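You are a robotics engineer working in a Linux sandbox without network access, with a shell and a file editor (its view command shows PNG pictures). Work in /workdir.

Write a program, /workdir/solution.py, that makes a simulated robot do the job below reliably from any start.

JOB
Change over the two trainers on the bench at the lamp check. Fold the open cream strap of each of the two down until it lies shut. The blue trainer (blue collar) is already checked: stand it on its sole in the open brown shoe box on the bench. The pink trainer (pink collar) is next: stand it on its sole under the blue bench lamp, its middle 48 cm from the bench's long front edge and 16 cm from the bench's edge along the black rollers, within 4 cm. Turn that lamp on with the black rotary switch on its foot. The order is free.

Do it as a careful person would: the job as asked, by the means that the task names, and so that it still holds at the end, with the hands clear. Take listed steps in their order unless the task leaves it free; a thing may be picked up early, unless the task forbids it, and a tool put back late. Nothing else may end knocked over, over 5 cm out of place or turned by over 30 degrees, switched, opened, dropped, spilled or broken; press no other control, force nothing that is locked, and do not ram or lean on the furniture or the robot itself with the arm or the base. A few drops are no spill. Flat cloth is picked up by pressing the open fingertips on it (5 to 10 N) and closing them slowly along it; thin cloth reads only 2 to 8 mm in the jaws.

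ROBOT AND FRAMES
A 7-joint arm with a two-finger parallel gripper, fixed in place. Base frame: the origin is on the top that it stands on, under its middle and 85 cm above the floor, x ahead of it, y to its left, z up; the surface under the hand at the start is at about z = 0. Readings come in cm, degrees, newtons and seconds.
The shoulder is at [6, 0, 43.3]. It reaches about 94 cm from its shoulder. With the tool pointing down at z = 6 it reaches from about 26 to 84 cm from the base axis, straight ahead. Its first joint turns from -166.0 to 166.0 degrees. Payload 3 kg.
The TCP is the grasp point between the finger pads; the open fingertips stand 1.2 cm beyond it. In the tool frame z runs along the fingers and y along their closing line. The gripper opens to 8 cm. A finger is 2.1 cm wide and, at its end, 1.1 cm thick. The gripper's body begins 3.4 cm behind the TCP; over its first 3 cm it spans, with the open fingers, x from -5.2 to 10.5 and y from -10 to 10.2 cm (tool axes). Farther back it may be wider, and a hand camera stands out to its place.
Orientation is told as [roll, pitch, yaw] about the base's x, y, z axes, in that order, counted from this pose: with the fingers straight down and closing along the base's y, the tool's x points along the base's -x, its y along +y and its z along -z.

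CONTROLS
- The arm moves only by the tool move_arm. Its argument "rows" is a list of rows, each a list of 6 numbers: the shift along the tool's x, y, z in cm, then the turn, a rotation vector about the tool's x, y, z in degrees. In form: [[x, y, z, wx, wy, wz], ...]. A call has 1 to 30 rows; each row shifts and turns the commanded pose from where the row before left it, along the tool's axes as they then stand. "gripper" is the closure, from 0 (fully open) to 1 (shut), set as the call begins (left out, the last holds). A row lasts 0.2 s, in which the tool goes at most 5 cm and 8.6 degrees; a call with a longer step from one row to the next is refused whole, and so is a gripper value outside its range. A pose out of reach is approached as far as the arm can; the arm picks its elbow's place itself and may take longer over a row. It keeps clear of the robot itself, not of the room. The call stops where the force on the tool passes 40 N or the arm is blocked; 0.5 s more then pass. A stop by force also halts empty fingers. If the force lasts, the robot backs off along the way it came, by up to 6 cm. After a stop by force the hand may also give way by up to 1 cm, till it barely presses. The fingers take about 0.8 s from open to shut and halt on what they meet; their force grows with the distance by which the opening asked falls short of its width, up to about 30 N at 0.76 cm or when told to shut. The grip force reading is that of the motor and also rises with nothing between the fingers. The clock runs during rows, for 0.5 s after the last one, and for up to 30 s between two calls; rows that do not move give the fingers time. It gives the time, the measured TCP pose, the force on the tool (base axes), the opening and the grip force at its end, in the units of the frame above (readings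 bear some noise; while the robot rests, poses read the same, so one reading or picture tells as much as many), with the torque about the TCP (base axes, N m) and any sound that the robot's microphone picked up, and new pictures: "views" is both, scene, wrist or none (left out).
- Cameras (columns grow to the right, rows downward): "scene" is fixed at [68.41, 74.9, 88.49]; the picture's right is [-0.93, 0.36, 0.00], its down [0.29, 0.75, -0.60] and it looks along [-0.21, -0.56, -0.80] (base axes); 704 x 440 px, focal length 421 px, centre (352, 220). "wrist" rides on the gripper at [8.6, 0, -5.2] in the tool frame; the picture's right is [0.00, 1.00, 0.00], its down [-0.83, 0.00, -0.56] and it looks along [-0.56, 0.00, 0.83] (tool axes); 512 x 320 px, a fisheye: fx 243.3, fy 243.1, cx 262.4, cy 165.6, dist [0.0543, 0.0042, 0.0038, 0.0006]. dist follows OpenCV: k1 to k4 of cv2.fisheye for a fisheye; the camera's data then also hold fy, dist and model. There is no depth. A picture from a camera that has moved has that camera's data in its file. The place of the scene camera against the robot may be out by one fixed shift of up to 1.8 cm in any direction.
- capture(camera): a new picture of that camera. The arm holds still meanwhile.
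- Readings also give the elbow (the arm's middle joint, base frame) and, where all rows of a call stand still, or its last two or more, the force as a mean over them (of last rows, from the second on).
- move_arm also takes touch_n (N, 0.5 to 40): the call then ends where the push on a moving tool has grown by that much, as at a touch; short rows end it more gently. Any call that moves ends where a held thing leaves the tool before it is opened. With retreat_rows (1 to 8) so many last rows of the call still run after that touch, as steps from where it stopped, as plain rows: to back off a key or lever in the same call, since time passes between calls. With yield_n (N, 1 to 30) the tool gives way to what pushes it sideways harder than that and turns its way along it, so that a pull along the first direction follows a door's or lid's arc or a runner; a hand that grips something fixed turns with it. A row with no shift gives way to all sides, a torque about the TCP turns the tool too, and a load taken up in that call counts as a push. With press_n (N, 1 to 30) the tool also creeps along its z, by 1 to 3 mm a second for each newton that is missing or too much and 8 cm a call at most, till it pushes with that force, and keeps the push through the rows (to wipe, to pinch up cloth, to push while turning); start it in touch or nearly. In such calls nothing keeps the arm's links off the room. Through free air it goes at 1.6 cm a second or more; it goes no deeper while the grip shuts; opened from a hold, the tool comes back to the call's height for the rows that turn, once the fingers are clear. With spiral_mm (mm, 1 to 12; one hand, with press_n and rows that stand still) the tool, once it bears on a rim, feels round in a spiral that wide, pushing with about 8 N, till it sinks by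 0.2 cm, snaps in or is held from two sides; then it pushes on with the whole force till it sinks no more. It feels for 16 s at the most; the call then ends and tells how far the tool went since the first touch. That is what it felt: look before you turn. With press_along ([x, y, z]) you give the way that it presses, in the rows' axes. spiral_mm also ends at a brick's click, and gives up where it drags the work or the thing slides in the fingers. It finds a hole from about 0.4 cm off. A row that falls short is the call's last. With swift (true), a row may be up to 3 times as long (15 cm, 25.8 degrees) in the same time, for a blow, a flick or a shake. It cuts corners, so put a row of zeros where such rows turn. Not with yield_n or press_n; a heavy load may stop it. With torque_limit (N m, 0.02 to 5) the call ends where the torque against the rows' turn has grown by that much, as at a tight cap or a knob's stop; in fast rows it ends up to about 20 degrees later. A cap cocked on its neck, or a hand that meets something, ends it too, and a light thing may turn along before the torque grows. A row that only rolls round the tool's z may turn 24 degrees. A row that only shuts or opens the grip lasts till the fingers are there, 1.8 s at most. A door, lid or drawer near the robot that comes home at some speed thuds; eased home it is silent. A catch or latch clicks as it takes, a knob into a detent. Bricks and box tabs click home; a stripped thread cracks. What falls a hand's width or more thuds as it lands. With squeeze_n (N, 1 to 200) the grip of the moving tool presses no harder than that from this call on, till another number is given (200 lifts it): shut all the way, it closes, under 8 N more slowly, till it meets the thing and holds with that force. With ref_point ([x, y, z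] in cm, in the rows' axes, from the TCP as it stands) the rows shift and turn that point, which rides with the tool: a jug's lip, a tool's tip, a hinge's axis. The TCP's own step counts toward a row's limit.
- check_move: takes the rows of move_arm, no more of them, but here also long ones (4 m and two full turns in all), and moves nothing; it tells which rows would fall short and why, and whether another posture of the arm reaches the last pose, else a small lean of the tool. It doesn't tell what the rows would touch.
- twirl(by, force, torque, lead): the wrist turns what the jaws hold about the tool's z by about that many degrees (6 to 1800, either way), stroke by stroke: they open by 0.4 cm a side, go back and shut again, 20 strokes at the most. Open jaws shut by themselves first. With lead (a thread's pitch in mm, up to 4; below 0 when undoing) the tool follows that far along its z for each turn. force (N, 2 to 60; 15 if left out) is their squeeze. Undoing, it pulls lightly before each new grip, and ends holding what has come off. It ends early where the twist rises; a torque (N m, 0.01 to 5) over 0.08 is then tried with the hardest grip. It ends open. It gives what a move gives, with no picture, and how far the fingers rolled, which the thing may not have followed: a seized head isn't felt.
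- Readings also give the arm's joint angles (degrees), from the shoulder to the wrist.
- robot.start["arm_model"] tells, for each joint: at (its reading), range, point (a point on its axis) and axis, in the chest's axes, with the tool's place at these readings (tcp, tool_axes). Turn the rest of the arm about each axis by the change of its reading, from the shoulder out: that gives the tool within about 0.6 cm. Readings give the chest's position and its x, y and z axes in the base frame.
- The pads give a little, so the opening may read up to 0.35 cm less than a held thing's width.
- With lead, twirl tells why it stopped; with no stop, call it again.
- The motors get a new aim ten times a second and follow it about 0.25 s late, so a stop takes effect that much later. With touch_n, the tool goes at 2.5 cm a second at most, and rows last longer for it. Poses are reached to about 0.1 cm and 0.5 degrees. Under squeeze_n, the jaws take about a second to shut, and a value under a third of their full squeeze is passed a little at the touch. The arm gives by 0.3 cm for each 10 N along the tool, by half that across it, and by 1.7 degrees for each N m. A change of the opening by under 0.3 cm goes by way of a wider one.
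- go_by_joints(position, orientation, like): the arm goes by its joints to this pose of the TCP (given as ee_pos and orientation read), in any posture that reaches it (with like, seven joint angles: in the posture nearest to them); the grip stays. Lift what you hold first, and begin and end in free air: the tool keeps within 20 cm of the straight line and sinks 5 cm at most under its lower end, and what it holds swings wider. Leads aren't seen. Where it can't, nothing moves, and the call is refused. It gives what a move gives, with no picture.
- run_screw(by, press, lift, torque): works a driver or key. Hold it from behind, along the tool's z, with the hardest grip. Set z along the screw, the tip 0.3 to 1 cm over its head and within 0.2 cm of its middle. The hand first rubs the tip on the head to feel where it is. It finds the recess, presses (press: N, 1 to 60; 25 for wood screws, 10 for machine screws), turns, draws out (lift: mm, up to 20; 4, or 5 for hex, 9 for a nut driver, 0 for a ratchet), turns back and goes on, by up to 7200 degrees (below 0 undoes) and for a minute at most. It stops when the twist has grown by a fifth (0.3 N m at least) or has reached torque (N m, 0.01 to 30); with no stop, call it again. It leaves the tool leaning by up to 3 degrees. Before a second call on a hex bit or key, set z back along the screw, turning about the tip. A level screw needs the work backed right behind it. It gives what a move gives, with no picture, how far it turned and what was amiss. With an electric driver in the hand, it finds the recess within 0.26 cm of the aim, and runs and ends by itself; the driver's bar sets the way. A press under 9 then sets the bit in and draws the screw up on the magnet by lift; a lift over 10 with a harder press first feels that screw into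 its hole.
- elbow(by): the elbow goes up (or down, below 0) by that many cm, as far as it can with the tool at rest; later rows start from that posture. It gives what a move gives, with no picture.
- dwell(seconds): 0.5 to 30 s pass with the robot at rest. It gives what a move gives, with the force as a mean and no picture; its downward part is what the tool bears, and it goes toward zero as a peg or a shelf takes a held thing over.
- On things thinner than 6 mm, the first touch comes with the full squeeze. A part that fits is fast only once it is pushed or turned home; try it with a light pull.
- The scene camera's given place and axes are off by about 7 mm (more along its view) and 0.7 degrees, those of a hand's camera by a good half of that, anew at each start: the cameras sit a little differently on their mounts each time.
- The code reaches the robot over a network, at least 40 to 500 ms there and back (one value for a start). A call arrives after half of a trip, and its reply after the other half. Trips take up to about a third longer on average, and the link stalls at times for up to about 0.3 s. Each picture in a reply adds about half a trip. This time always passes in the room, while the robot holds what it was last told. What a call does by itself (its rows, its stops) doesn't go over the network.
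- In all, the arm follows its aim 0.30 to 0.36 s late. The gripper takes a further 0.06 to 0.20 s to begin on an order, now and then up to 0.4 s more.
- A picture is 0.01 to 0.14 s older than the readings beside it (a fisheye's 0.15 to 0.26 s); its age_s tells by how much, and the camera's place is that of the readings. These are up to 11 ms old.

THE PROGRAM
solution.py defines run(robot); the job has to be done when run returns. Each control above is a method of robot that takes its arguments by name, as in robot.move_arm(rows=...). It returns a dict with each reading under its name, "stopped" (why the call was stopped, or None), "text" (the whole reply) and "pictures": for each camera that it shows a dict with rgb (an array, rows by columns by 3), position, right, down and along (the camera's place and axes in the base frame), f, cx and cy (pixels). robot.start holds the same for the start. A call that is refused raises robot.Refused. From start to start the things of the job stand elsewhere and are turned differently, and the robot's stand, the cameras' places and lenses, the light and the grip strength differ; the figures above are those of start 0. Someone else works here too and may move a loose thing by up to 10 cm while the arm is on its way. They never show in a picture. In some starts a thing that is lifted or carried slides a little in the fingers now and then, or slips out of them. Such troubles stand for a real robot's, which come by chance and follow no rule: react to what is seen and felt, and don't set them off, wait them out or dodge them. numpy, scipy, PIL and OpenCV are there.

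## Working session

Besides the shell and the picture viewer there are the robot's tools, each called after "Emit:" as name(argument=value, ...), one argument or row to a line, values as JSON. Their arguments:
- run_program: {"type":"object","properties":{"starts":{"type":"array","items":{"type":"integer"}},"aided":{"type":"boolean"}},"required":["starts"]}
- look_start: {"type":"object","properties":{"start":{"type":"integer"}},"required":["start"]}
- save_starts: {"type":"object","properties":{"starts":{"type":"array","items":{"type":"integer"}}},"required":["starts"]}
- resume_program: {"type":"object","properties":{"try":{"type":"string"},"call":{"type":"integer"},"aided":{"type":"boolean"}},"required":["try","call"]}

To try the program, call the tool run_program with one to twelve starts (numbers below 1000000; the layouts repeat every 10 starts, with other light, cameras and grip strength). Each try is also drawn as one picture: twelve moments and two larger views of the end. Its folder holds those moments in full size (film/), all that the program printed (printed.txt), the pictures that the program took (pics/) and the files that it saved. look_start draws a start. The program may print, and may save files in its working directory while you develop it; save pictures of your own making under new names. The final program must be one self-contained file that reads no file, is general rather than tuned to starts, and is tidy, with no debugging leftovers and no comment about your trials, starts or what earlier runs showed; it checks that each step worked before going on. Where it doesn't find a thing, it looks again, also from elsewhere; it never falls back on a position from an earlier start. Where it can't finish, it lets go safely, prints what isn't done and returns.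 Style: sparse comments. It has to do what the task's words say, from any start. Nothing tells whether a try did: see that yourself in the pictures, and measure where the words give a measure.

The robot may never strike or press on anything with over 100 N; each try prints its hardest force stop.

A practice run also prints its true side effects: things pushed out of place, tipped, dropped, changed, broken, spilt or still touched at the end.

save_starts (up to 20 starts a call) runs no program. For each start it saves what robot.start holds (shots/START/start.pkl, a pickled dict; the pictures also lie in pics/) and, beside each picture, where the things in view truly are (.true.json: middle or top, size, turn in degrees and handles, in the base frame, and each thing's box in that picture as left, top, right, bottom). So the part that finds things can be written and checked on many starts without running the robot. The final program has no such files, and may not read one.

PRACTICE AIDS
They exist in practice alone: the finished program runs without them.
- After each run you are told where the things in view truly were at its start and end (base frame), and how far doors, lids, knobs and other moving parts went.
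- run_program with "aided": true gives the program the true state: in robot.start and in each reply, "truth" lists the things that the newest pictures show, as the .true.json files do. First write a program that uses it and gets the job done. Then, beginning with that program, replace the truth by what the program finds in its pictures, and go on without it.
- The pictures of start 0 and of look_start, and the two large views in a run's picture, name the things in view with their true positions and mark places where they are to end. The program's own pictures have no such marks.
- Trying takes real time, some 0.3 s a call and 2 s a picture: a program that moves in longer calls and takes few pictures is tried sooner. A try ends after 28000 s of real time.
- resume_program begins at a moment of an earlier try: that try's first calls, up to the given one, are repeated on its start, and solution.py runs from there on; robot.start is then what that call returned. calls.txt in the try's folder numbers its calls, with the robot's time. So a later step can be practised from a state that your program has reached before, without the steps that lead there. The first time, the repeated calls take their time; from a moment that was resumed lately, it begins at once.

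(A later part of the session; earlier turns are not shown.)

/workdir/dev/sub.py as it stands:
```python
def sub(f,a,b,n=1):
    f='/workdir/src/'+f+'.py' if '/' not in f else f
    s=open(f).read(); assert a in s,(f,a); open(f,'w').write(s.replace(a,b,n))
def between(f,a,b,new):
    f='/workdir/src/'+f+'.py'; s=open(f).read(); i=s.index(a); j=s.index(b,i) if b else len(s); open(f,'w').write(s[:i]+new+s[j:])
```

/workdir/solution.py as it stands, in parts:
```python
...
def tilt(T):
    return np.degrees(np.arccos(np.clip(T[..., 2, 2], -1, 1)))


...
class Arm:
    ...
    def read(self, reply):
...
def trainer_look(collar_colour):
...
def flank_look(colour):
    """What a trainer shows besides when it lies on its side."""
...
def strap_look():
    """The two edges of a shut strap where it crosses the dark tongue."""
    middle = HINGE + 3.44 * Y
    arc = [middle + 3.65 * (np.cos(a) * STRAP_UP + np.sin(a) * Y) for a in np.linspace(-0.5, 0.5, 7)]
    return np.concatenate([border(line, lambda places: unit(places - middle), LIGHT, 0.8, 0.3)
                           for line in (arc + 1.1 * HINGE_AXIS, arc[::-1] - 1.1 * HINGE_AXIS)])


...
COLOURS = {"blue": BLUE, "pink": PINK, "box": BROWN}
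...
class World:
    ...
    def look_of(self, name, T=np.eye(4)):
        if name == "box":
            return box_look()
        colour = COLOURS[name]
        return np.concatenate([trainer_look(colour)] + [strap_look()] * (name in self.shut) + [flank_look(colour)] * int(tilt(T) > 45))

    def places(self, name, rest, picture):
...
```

```bash
cd /workdir && cat src/d_look.py src/d_see.py; cat dev/mock.py; cat dev/drop.py
```

```text
# ---------------------------------------------------------------- looks of the things

LIGHT, DARK, BROWN, GREEN, YELLOW, BLUE, PINK, VIOLET = range(8)
BORDER = np.dtype([("place", "3f4"), ("side", "3f4"), ("normal", "3f4"), ("behind", "3f4"),
                   ("width", "f4"), ("colour", "i4")])


def border(corners, normal, colour, width, spacing, smooth=False):
    """Spots along a line on a surface that shows a colour to the line's left, for that width at least."""
    corners = np.array(corners, float)
    way = np.r_[0, np.cumsum(np.linalg.norm(np.diff(corners, axis=0), axis=1))]
    steps = np.linspace(0, way[-1], int(way[-1] / spacing) + 2)
    line = CubicSpline(way, corners)(steps) if smooth else np.array([np.interp(steps, way, c) for c in corners.T]).T
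    spots = np.zeros(len(line) - 1, BORDER)
    spots["place"] = (line[1:] + line[:-1]) / 2
    spots["normal"] = normal(spots["place"]) if callable(normal) else normal
    spots["side"] = unit(np.cross(spots["normal"], np.diff(line, axis=0)))
    spots["width"], spots["colour"] = width, colour
    return spots


def patch(middle, right, up, colour, width, spacing, sides="brtl"):
    """The bottom, right, top and left borders of a rectangle, given by its middle and half sides."""
    corners = np.array(middle) + np.array([[-1, -1], [1, -1], [1, 1], [-1, 1], [-1, -1]]) @ np.array([right, up])
    return np.concatenate([border(corners[k:k + 2], unit(np.cross(right, up)), colour, width, spacing)
                           for k in range(4) if "brtl"[k] in sides])


def disc(middle, right, up, colour, width, spacing):
    angles = np.linspace(0, 2 * np.pi, 17)[:, None]
    return border(middle + np.cos(angles) * right + np.sin(angles) * up, unit(np.cross(right, up)), colour, width, spacing)


def outline(middle, half, colour, width, spacing):
    """The edges of a block of one colour; each counts only where the face behind it is turned away."""
    faces = [(out, np.cross(Z, out), Z) for out in (X, Y, -X, -Y)] + [(Z, X, Y)]
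    spots = np.concatenate([patch(middle + out * half, right * half, up * half, colour, width, spacing)
                            for out, right, up in faces])
    spots["behind"] = -spots["side"]
    spots["side"] = unit(spots["side"] - spots["normal"])
    spots["normal"] *= 5
    return spots


def carried(T, spots):
    spots = spots.copy()
    spots["place"] = moved(T, spots["place"])
    for way in ("side", "normal", "behind"):
        spots[way] = spots[way] @ T[:3, :3].T
    return spots


def with_mirror(spots):
    return np.concatenate([spots, carried(np.diag([1.0, -1, 1, 1]), spots)])


def trainer_look(collar_colour):
    def outward(places):
        return unit(places - np.clip(places, [-7.5, 0, 3], [7, 0, 3]))

    def sideways(places):
        return unit(outward(places) * [1, 1, 0] + 0.15 * Z)

    collar = [[-2.2, 0, 12.1], [-2.7, 1.7, 11.1], [-4.5, 2.4, 10.2], [-7.3, 2.8, 9.6], [-9.5, 2.1, 10.3], [-10.6, 0, 11]]
    tongue = [[-3.7, 2.35, 10], [-1.6, 2.25, 9.5], [0.3, 1.9, 8.6], [4.7, 1.7, 6.9]]
    lace_panel = [[5.6, 3.4, 5.35], [1, 3.4, 6.7], [-3.9, 3.1, 8.1]]
    vamp = [[5.85, 0, 6.55], [5.7, 1.9, 6.3], [5.7, 3.3, 5.4]]
    toe = [[8, 3.3, 4.2], [10.1, 1.8, 4.7], [10.7, 0, 4.6]]
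    sole = [[-10.7, 0, 3.3], [-9, 2.4, 3.8], [-5.5, 3.3, 4], [-2.3, 3.7, 2.8], [3.4, 4.3, 2.65], [7, 4.1, 3.1]]
    return with_mirror(np.concatenate([
        border(collar, Z, collar_colour, 1.2, 0.5, True), border(tongue, outward, LIGHT, 1.0, 0.7, True),
        border(lace_panel, outward, LIGHT, 1.0, 0.8, True), border(vamp, outward, LIGHT, 0.8, 0.5, True),
        border(toe, outward, LIGHT, 1.6, 0.5, True), border(sole, sideways, LIGHT, 1.6, 1.0, True)]))


def flank_look(colour):
    """What a trainer shows besides when it lies on its side."""
    panel = [[-6.1, 3.4, 4.2], [-6.1, 3.4, 5.3], [5.5, 3.9, 4.2], [5.5, 4.2, 2.7], [0, 4, 2.2], [-3.2, 3.7, 2.5]]
    heel = [[-3.8, 2.4, 9.8], [-3.9, 2.9, 7.3], [-6.2, 2.9, 7.7], [-8.5, 2.3, 8]]
    sole = [[5.7, 4.6, 0.2], [2.2, 4.7, 0.4], [0.3, 4.3, 0.1], [-8.9, 3.3, 0.2]]
    return with_mirror(np.concatenate([border(panel, Y, colour, 1.4, 0.6), border(heel, Y, DARK, 1.0, 0.5),
                                       border(sole, Y, LIGHT, 0.5, 0.8)]))


def strap_look():
    """The two edges of a shut strap where it crosses the dark tongue."""
    middle = HINGE + 3.44 * Y
    arc = [middle + 3.65 * (np.cos(a) * STRAP_UP + np.sin(a) * Y) for a in np.linspace(-0.5, 0.5, 7)]
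    return np.concatenate([border(line, lambda places: unit(places - middle), LIGHT, 0.8, 0.3)
                           for line in (arc + 1.1 * HINGE_AXIS, arc[::-1] - 1.1 * HINGE_AXIS)])


def bench_look():
    return np.concatenate([
        border([[20, 0.2, 0], [-70, 0.2, 0]], Z, LIGHT, 4, 2.5),
        border([[-70, 0.3, 0], [20, 0.3, 0]], Z, GREEN, 4, 2.5),
        border([[0, -29, 0], [0, -85, 0]], Z, DARK, 4, 1.2),
        border([[28, -29, 0], [5, -29, 0]], Z, DARK, 3, 1.5),
        border([[6, -85, 0], [28, -85, 0]], Z, DARK, 3, 1.5),
        outline([2.1, -28.4, 2.55], [1.5, 0.6, 2.55], YELLOW, 1.2, 1.0),
        *[disc(np.array([x, -26.7, z]), -1.7 * X, 1.7 * Z, DARK, 1.5, 1.0)
          for x, z in ((11.6, 34), (11.6, 42.5), (18.8, 42.5))]])


def lamp_look():
    return np.concatenate([
        patch([0, 0.05, 4.3], -3.4 * X, 3.95 * Z, LIGHT, 0.9, 0.7, "rtl"),
        disc(KNOB + 0.4 * Y, -1.5 * X, 1.5 * Z, DARK, 1.2, 0.6)])


def fingers_look(opening):
    """The borders of the dark finger pads, in the tool frame."""
    y = opening / 2
    return with_mirror(np.concatenate([
        border([[1.0, y + 0.83, 0.95], [1.05, y + 0.81, -0.6]], X, LIGHT, 0.25, 0.05),
        border([[1.06, y + 0.7, -0.63], [-0.62, y + 0.7, -0.62]], -Z, LIGHT, 0.25, 0.15),
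        border([[1.0, y + 0.05, 0.95], [1.0, y + 0.8, 0.95]], X, LIGHT, 0.25, 0.15)]))


def box_look():
    return outline(BOX_HALF * Z, BOX_HALF - 0.15, BROWN, 3, 1.5)


# ---------------------------------------------------------------- seeing

def colour_maps(rgb):
    logs = np.log(cv2.GaussianBlur(rgb.astype(np.float32), (0, 0), 0.6) + 8)
    light = logs.mean(2)
    red, yellow = logs[..., 0] - logs[..., 1], logs[..., 1] - logs[..., 2]
    grey = (np.hypot(red, yellow) < 0.3) & (light > 4.2) & (logs.max(2) < 5.5)
    if grey.mean() > 0.02:
        red, yellow = red - np.median(red[grey]), yellow - np.median(yellow[grey])

    def over(value, low, high):
        return np.clip((value - low) / (high - low), 0, 1)

    return np.stack([1.3 * light, -1.3 * light,
                     over(yellow, 0.12, 0.3) * over(red, 0.03, 0.12)
                     * over(red - yellow, 0.15, 0.0) * over(yellow - red, 0.8, 0.55),
                     over(-red, 0.08, 0.4),
                     over(yellow, 0.5, 1.0),
                     over(-red - yellow, 0.15, 0.45) * over(-yellow, 0, 0.08),
                     over(red, 0.12, 0.33) * over(red - yellow, 0.03, 0.18) * over(red, 1.1, 0.8),
                     over(-yellow, 0.12, 0.22) * over(red, -0.1, -0.04) * over(light, 3.6, 4.0)])


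def facing(spots, eye):
    """How much each spot counts as seen from the eye, which is given in the spots' frame."""
    ways = unit(eye - spots["place"])
    front, back = (np.einsum("...ni,ni->...n", ways, spots[key]) for key in ("normal", "behind"))
    return np.clip(5 * front - 0.4, 0, 1) * (back <= 0)


class Picture:
    def __init__(self, data, error=np.zeros(6)):
        self.data = data
        self.given = pose(data["position"], np.column_stack([data["right"], data["down"], data["along"]]))
        self.camera = self.given @ nudge(error)
        self.maps = colour_maps(data["rgb"])
        self.free = np.zeros(self.maps.shape[1:], np.uint8)
        self.free[1:-1, 1:-1] = 1

    def pixels(self, points):
        """Where points, given in the camera's frame, appear."""
        x, y, z = np.moveaxis(points, -1, 0)
        data = self.data
        if "dist" in data:
            r = np.hypot(x, y) + 1e-6
            angle = np.arctan2(r, z)
            scale = angle * np.polyval(np.float32([*data["dist"][::-1], 1]), angle * angle) / r
        else:
            scale = 1 / np.maximum(z, 0.1)
        return np.stack([data["f"] * scale * x + data["cx"], data.get("fy", data["f"]) * scale * y + data["cy"]], -1)

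    def cover(self, balls):
        """Leaves out the parts of the picture that these balls hide."""
        for centre, radius in zip(moved(inverse(self.camera), balls[:, :3]), balls[:, 3]):
            distance = np.linalg.norm(centre)
            if centre[2] > 0 and distance > 2 * radius:
                middle = np.clip(self.pixels(centre), -5000, 5000)
                cv2.circle(self.free, middle.astype(int).tolist(), int(self.data["f"] * radius / distance), 0, -1)

    def cells(self, uv):
        height, width = self.free.shape
        return np.clip(uv[..., 1] + 0.5, 0, height - 1).astype(np.int32) * width + \
            np.clip(uv[..., 0] + 0.5, 0, width - 1).astype(np.int32)

    def contrast(self, spots, poses, width):
        """For each pose of a thing and each spot: how well the border shows there, and how much the spot counts."""
        T = (inverse(self.camera) @ np.asarray(poses)).astype(np.float32)
        offset = spots["side"] * np.minimum(spots["width"], width)[:, None]
        rotation, place = T[:, :3, :3].transpose(0, 2, 1), T[:, None, :3, 3]
        inner, outer = (self.cells(self.pixels((spots["place"] + way * offset) @ rotation + place)) for way in (1, -1))
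        first = spots["colour"] * self.free.size
        step = self.maps.take(first + inner) - self.maps.take(first + outer)
        weight = facing(spots, -place @ T[:, :3, :3]) * self.free.take(inner) * self.free.take(outer)
        return np.clip(step, -0.5, 1), weight

    def match(self, spots, poses, width):
        """For each pose: the contrast of the spots in view, summed, and their number."""
        parts = [self.contrast(spots, poses[i:i + 2000], width) for i in range(0, len(poses), 2000)]
        return np.hstack([[(step * weight).sum(1), weight.sum(1)] for step, weight in parts])

    def shows(self, colour, points):
        """Whether that colour lies at or near each point."""
        near = cv2.dilate(self.maps[colour], np.ones((15, 15), np.uint8))
        return (near * self.free).take(self.cells(self.pixels(moved(inverse(self.camera), points)))) > 0.5

    def borders(self, spots, T, reach):
        """Seeks each spot's border within reach: the pixel where it is, the way across it and its weight."""
        T = inverse(self.camera) @ T
        points = moved(T, spots["place"])
        uv = self.pixels(points)
        side = self.pixels(moved(T, spots["place"] + 0.1 * spots["side"])) - uv
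        along = self.pixels(moved(T, spots["place"] + 0.1 * np.cross(spots["side"], spots["normal"]))) - uv
        across = unit(along[:, ::-1] * [1, -1] + 1e-9)
        across *= np.sign((across * side).sum(1, keepdims=True))
        distance = np.linalg.norm(points, axis=1)
        steps = np.linspace(-1, 1, 21) * np.maximum(3.0, reach * self.data["f"] / distance)[:, None]
        line = uv[:, None] + steps[..., None] * across[:, None]
        values = map_coordinates(self.maps, [np.repeat(spots["colour"], 21), *line.reshape(-1, 2).T[::-1]], order=1)
        rise = np.maximum(0, np.diff(values.reshape(-1, 21))) * np.hanning(22)[1:-1]
        middle = (rise ** 3 * (steps[:, 1:] + steps[:, :-1]) / 2).sum(1) / ((rise ** 3).sum(1) + 1e-9)
        weight = facing(spots, inverse(T)[:3, 3]) * self.free.take(self.cells(line[:, 4:-4])).min(1)
        sharp = np.lib.stride_tricks.sliding_window_view(rise, 5, 1).sum(2).max(1)
        return uv + middle[:, None] * across, across, weight * np.clip(sharp / 0.4, 0, 1) ** 2


def fit(views, doubt, reaches):
    """Finds the numbers x that put borders where the pictures show them.

    Each view is a picture, spots and a function of x that gives their thing's pose; doubt is how large x may be.
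    """
    doubt = np.asarray(doubt, float)
    x = np.zeros(len(doubt))
    for reach in reaches:
        found = [picture.borders(spots, where(x), reach) for picture, spots, where in views]

        def misses(x):
            return np.concatenate([
                ((picture.pixels(moved(inverse(picture.camera) @ where(x), spots["place"])) - uv) * across).sum(1)
                for (picture, spots, where), (uv, across, _) in zip(views, found)])

        weight = np.concatenate([w for _, _, w in found])
        miss = misses(x)
        J = np.column_stack([(misses(x + 0.01 * d) - miss) / 0.01 for d in np.diag(doubt)])
        step, noise = np.zeros(len(x)), 0.5 + 1.5 * reach
        for _ in range(5):
            w = weight / (1 + ((miss + J @ step) / noise) ** 2) / (2 * noise) ** 2
            step = -np.linalg.solve(J.T @ (w[:, None] * J) + np.eye(len(x)), J.T @ (w * miss) + x / doubt)
        x = x + step * doubt
    return x


def likeness(pictures, spots, poses, width=0.5, wary=0.12):
    """Near 1 where a thing at that pose explains the pictures, near 0 where it does not or is out of view."""
    total, count = sum(picture.match(spots, poses, width) for picture in pictures)
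    return total / (count + wary * len(spots))


def peaks(poses, scores, number, reach):
    scores = scores.copy()
    for _ in range(min(number, len(poses))):
        best = poses[scores.argmax()]
        scores[apart(poses, best, reach) < 0.6 * reach] = -1
        yield best


def settle(picture, spots, guess, doubt, pivot=None):
    """The likeness and pose of the best fit near a guess; it shifts and turns at the pivot, or else at the middle."""
    pivot = pose(moved(guess, MIDDLE)) if pivot is None else pivot

    def where(x):
        return pivot @ nudge(x) @ inverse(pivot) @ guess

    T = where(fit([(picture, spots, where)], doubt, (1.6, 1.0, 0.6, 0.4)))
    return likeness([picture], spots, [T])[0], T


def search(picture, spots, poses, doubt):
    if not len(poses):
        return 0.0, None
    guesses = peaks(poses, likeness([picture], spots[::2], poses, 1.3), 4, 6)
    return max((settle(picture, spots, guess, doubt) for guess in guesses), key=lambda found: found[0])


exec(open('/workdir/dev/data.py').read())
exec(compile(open('/workdir/src/e_job.py').read(),'e_job','exec'))
import time
class Mock:
    class Refused(Exception): pass
    def __init__(s,start):
        s.start=start; s.ch=Chain(start); s.q=np.array(start['joint angles'],float); s.w=8; s.n=0; s.swings=0; s.least=9; s.notes=[]
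        s.start=dict(start,**s.reply())
    def reply(s,stopped=None):
        t,R=s.ch.forward(s.q[None])[:2]; s.T=pose(t[0],R[0])
        return {'joint angles':s.q,'grip_width':s.w,'ee_pos':t[0],'orientation':Rotation.from_matrix(R[0]@FINGERS_DOWN).as_euler('xyz',degrees=True),'stopped':stopped,'heard':'click' if s.n else '','ft_force':[0,0,0]}
    def go_by_joints(s,position,orientation,like): s.q=np.array(like); s.swings+=1; return s.reply()
    def dwell(s,seconds): return s.reply()
    def move_arm(s,rows,gripper=None,**k):
        s.n+=1; T=s.T
        if gripper is not None: s.w=max(8*(1-gripper),s.width if gripper==1 and len(rows)==1 else 0)
        for r in rows:
            T=T@nudge(np.array(r,float)); s.q=s.ch.solve(T[None],s.q[None],4)[0][0]
            w=s.job.world
            if w.held and k.get('touch_n') and (T@w.in_hand)[2,3]<0: return s.reply('touch')
        return s.reply()
def mock(s,blue,pink,box):
    r=Mock(load(s)[0]); j=Job(r); r.job=j; w=j.world; B=truebench(s); r.width=0
    w.bench=B; w.poses=dict(lamp=B@pose(LAMP_FOOT),blue=blue,pink=pink,box=box)
    j.capture=lambda:{}; j.pictures={'wrist':None}; w.find_bench=lambda p:True; w.fit_lamp=lambda p:None; w.fit_hold=lambda p:w.poses.update({w.held:footing(j.arm.pose@w.in_hand)})
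    def update(p): w.lost=set(); return {n:'wrist' for n in COLOURS}
    w.update=update; w.strap_likeness=lambda *a:1; w.glow=lambda p:1
    def timed(o,name):
        f=getattr(o,name)
        def g(*a):
            t=time.process_time(); n=r.swings; held=w.held
            if name=='pick': r.width=np.mean(a[1].widths); r.notes.append('G%.0f/%.0f,%.0f,%.0f'%(r.width,*(a[1].pose[:3,2]*10)[:2],a[1].pose[0,0]))
            try: return f(*a)
            finally:
                b=inverse(B)@w.poses[held] if held else None
                r.notes.append(f"{name[:4]}{'>'+a[0]+'(%.0f,%.0f,%.0f)'%(*b[:2,3],heading(b)) if name=='set_down' else ''} {time.process_time()-t:.0f}s/{r.swings-n}")
        setattr(o,name,g)
    for n in('survey','fold','switch_on','reach_for','pick','set_down','stand_up'): timed(j,n)
    f=j.planner.route
    def route(*a):
        o=f(*a)
        if o is None: r.notes.append('NOROUTE')
        return o
    j.planner.route=route
    globals()['print']=lambda *a:r.notes.append('!!'+str(a[0]))
    t=time.process_time()
    try: j.work()
    except Trouble as e: r.notes.append('FAIL '+str(e))
    del globals()['print']
    print(s,'OK' if not j.steps() else 'UNDONE',f'{time.process_time()-t:.0f}s/{r.swings}',' '.join(r.notes),flush=True)
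    return j
if __name__=='__main__':
  for s in map(int,sys.argv[2:]):
    L={n:T for _,T,n in LAY[s%10]}
    if sys.argv[1]=='r':
        g=np.random.default_rng(s); B=truebench(s)
        while True:
            P=[g.uniform([-24,-56,0],[-6,-32,360]),g.uniform([-24,-22,0],[-8,-7,360]),g.uniform([12,-15,0],[19.5,-8,180])]; b,p,x=[B@level(*v) for v in P]
            ball=lambda T:(riding_balls(T,TRAINER_BALLS)[None,:,:3],TRAINER_BALLS[:,3])
            if gaps(*ball(b),np.vstack([placed(p,TRAINER+OPEN_STRAP),placed(x,BOX),placed(B,BENCH[4:])])).min()>1.5 and gaps(*ball(p),placed(x,BOX)).min()>1.5: break
        print(*[v.round() for v in P],end=' '); mock(s%60,b,p,x)
    else: mock(s,L[BLUE],L[PINK],L[BROWN])
DROPS=[2]; G=[None]
_swing=Arm.swing
def swing(arm,q):
    w=JOB.world
    if G[0] is None: G[0]=np.random.default_rng(int(abs(SPY.start['pictures']['scene']['rgb'][::7,::7].sum())))
    if w.held and DROPS[0]:
        t,R=arm.chain.forward(q[None])[:2]; T=pose(t[0],R[0]); h0,h1=(arm.pose@w.in_hand)[2,3],(T@w.in_hand)[2,3]
        if (h0+h1)/2>9 and G[0].random()<0.55:
            DROPS[0]-=1; f=G[0].uniform(0.1,0.9); mid=arm.q+f*(q-arm.q); _swing(arm,mid)
            d=arm.pose[:3,:3].T@(T[:3,3]-arm.pose[:3,3]); d=d/max(1,np.linalg.norm(d)/14)
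            log('DROP',(inverse(w.bench)@arm.pose@w.in_hand)[:3,3],np.linalg.norm(d).round())
            arm.read(arm.robot.move_arm(rows=[[*(d/3).tolist(),0,0,0]]*3,gripper=0.0)); arm.grip(0)
            return None
    return _swing(arm,q)
Arm.swing=swing
```

```bash
cd /workdir && export OMP_NUM_THREADS=1 && python - <<'EOF'
exec(open('dev/sub.py').read())
sub('d_world','''        colour = COLOURS[name]
        return np.concatenate([trainer_look(colour)] + [strap_look()] * (name in self.shut) + [flank_look(colour)] * int(tilt(T) > 45))
''','''        colour, lies = COLOURS[name], bool(tilt(T) > 45)
        return np.concatenate([trainer_look(colour)] + [strap_look()] * (name in self.shut) + [flank_look(colour)] * lies)
''')
EOF
dev/build && awk 'length>130 {print FILENAME": "FNR": "length}' solution.py; (python dev/mock.py l 0 1 2 3 4 > /tmp/m1.txt 2>&1 &) ; python dev/mock.py l 5 6 7 8 9 > /tmp/m2.txt 2>&1; sleep 20; cut -c1-260 /tmp/m1.txt /tmp/m2.txt; cat dev/spy.py
```

```text
0 OK 52s/41 surv 2s/2 fold 4s/2 reac 7s/4 G6/2,-0,1 pick 0s/0 set_>box(19,-8,-3) 1s/4 fold 5s/3 swit 5s/8 reac 17s/2 G6/2,-0,1 pick 0s/0 set_>lamp(-16,-48,-135) 2s/2
1 OK 59s/54 surv 2s/2 fold 4s/2 NOROUTE NOROUTE reac 7s/2 G2/3,3,-0 pick 0s/0 set_>box(16,-15,-23) 1s/9 reac 13s/4 G2/3,0,0 pick 0s/0 set_>aside(-22,-14,150) 1s/1 fold 17s/7 fold 2s/2 swit 5s/9 reac 12s/3 G6/2,-0,1 pick 0s/0 set_>lamp(-16,-48,-120) 1s/4
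2 OK 112s/57 surv 2s/4 NOROUTE NOROUTE NOROUTE NOROUTE reac 22s/2 G2/2,-7,-0 pick 0s/0 set_>aside(-14,-38,-60) 1s/1 fold 24s/4 reac 19s/4 G2/2,-3,0 pick 0s/0 set_>aside(-18,-38,-150) 1s/2 fold 23s/8 fold 2s/1 NOROUTE reac 18s/4 G2/3,-0,1 pick 0s/0 NOROUTE set_
5 OK 52s/43 surv 0s/1 fold 2s/2 reac 11s/3 G6/2,-0,1 pick 0s/0 set_>box(19,-9,8) 2s/6 fold 5s/2 swit 6s/11 reac 17s/3 G6/2,-0,1 pick 0s/0 set_>lamp(-16,-48,-135) 1s/1
6 OK 52s/40 surv 0s/1 fold 4s/2 reac 12s/3 G2/3,-0,1 pick 0s/0 set_>box(15,-15,-112) 1s/6 fold 4s/3 swit 4s/10 reac 17s/3 G6/2,-0,1 pick 0s/0 set_>lamp(-16,-48,-120) 2s/2
7 OK 53s/50 surv 0s/1 fold 4s/3 NOROUTE reac 7s/6 G2/2,3,0 pick 0s/0 set_>box(18,-10,-10) 1s/5 fold 5s/6 swit 6s/9 reac 19s/4 G6/2,-0,1 pick 0s/0 set_>lamp(-16,-48,-120) 2s/3
8 OK 61s/41 surv 4s/2 fold 2s/2 reac 16s/4 G6/2,-0,1 pick 0s/0 set_>box(12,-13,-0) 2s/6 fold 6s/1 swit 6s/9 reac 13s/3 G2/2,3,0 pick 0s/0 set_>lamp(-16,-48,-150) 1s/2
9 OK 63s/47 surv 2s/4 fold 3s/2 NOROUTE reac 11s/5 G2/2,7,-0 pick 0s/0 set_>box(15,-15,-137) 2s/6 fold 5s/2 swit 7s/8 reac 21s/3 G6/2,-0,1 pick 0s/0 set_>lamp(-16,-48,-120) 2s/5
import pickle, time, builtins
def log(*a): builtins.print(*a,file=open('log.txt','a'))
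def print(*a): builtins.print(*a); log('!!',*a)
np.set_printoptions(precision=1,suppress=True,linewidth=200)
class Spy:
    def __init__(s,robot):
        s.r=robot; s.start=robot.start; s.Refused=robot.Refused; s.truth=robot.start.get('truth'); s.n=0; s.rec=[]; s.last=robot.start
    def __getattr__(s,name):
        def call(**k):
            try: o=getattr(s.r,name)(**k)
            except s.Refused as e:
                log('   REFUSED',name,e); raise
            s.n+=1; s.truth=o.get('truth',s.truth)
            if 'ee_pos' in o: s.last=o
            w=JOB.world
            for c,p in o.get('pictures',{}).items(): s.rec.append(dict(n=s.n,cam=c,pic=p,truth=s.truth,ee=s.last['ee_pos'],ori=s.last['orientation'],w=s.last['grip_width'],q=s.last['joint angles'],
                 state=dict(poses=dict(w.poses),held=w.held,in_hand=w.in_hand,bench=w.bench,errors=dict(w.errors),shut=set(w.shut),lost=set(w.lost),fallen=set(w.fallen))))
            if name!='capture': log(f"   {s.n} {o.get('t')} {name[:4]} n{len(k.get('rows',[]))} {moved(inverse(w.bench),o['ee_pos']) if w.bench is not None else o['ee_pos']} F{o.get('ft_force')} w{o.get('grip_width')} {o.get('heard','')} {(o['stopped'] or '')[:90]}")
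            return o
        return call
def traced(cls,name):
    f=getattr(cls,name)
    def g(self,*a):
        log(name.upper(),*[x for x in a if isinstance(x,str)]); t=time.process_time(); r=f(self,*a)
        if name=='reach_for': log('  grasp',r and (r[0].pose[:3,3],r[0].pose[:3,2],r[0].widths),'cpu%.0f'%(time.process_time()-t))
        return r
    setattr(cls,name,g)
for n in('survey','find','fold','switch_on','check_lamp','reach_for','pick','set_down','inspect',"stand_up","roll_up"): traced(Job,n)
_update=World.update
def update(w,pictures):
    seen=_update(w,pictures); line='  look'
    for n in COLOURS:
        if n not in w.poses: continue
        T=w.arm.pose@w.in_hand if n==w.held else w.poses[n]; b=inverse(w.bench)@T
        line+=f" | {n} {'HELD' if n==w.held else seen.get(n,'-')} {b[:3,3]} {heading(b):.0f} t{tilt(b):.0f}"
        if n in seen: line+=' s%.2f'%likeness([pictures[seen[n]]],w.look_of(n,w.poses[n]),[w.poses[n]])[0]
        C=[t for t in SPY.truth or [] if t['name']==('box' if n=='box' else 'left trainer')]
        if C:
            m=moved(T,[0,0,.4 if n=='box' else 6.6]); t=min(C,key=lambda t:np.linalg.norm(m-t.get('centre',t.get('top')))); e=np.linalg.norm(m-t.get('centre',t.get('top')))
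            line+=f" E{e:.1f}/{wrap(2*(heading(T)-t['yaw']))/2:.0f}/t{t.get('tilt',0)}"
    log(line); return seen
World.update=update
_run=run
_init=Job.__init__
def init(j,r):
    global JOB
    _init(j,r); JOB=j
Job.__init__=init
def run(robot):
    global SPY
    SPY=Spy(robot)
    try: _run(SPY)
    finally:
        log('cpu',time.process_time()); pickle.dump(SPY.rec,open('rec.pkl','wb'))
```

```bash
cd /workdir && sleep 90; cut -c1-60 /tmp/m1.txt; dev/build dev/spy.py dev/drop.py; cat dev/brief dev/rec
```

```text
0 OK 52s/41 surv 2s/2 fold 4s/2 reac 7s/4 G6/2,-0,1 pick 0s/
1 OK 59s/54 surv 2s/2 fold 4s/2 NOROUTE NOROUTE reac 7s/2 G2
2 OK 112s/57 surv 2s/4 NOROUTE NOROUTE NOROUTE NOROUTE reac 
3 OK 85s/47 surv 4s/3 NOROUTE NOROUTE reac 13s/2 G2/2,-7,-0 
#!/bin/bash
# short log: no plain swings, looks reduced to blue/pink
/workdir/dev/lg $1 400 | grep -v "go_b n0 .* w[0-9.]* *$" | sed -E 's/ \| box (scene|-).*//; s/ \| (blue|pink) (scene|-)[^|]*//g; s/array//g; s/ +/ /g; s/ -?0\. ?\]/]/g' | cut -c1-${2:-190}
#!/bin/bash
# recovery view of a log
/workdir/dev/lg $1 400 | grep -v "^   [0-9].* go_b n0 .* w[0-9.]* *$" | grep -v "move n1 .* w[58]\.[0-9]* *$\|move n1 .* w7\.9[0-9]* *$\|^FIND\|^PICK\|move .* w0.0[0-9]* *$" | sed -E 's/ \| box (scene|-|wrist).*//; s/ \| (blue|pink) (scene|-)[^|]*//g; s/ \| pink wrist.*t0 .*//; s/array//g; s/ +/ /g; s/ -?0\. ?\]/]/g; s/^ [0-9]+ [0-9.]+ move//' | grep -v "^ look$" | awk '/^DROP|slipped/{n='${2:-14}'} n>0{print; n--}' | cut -c1-${3:-120}
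```

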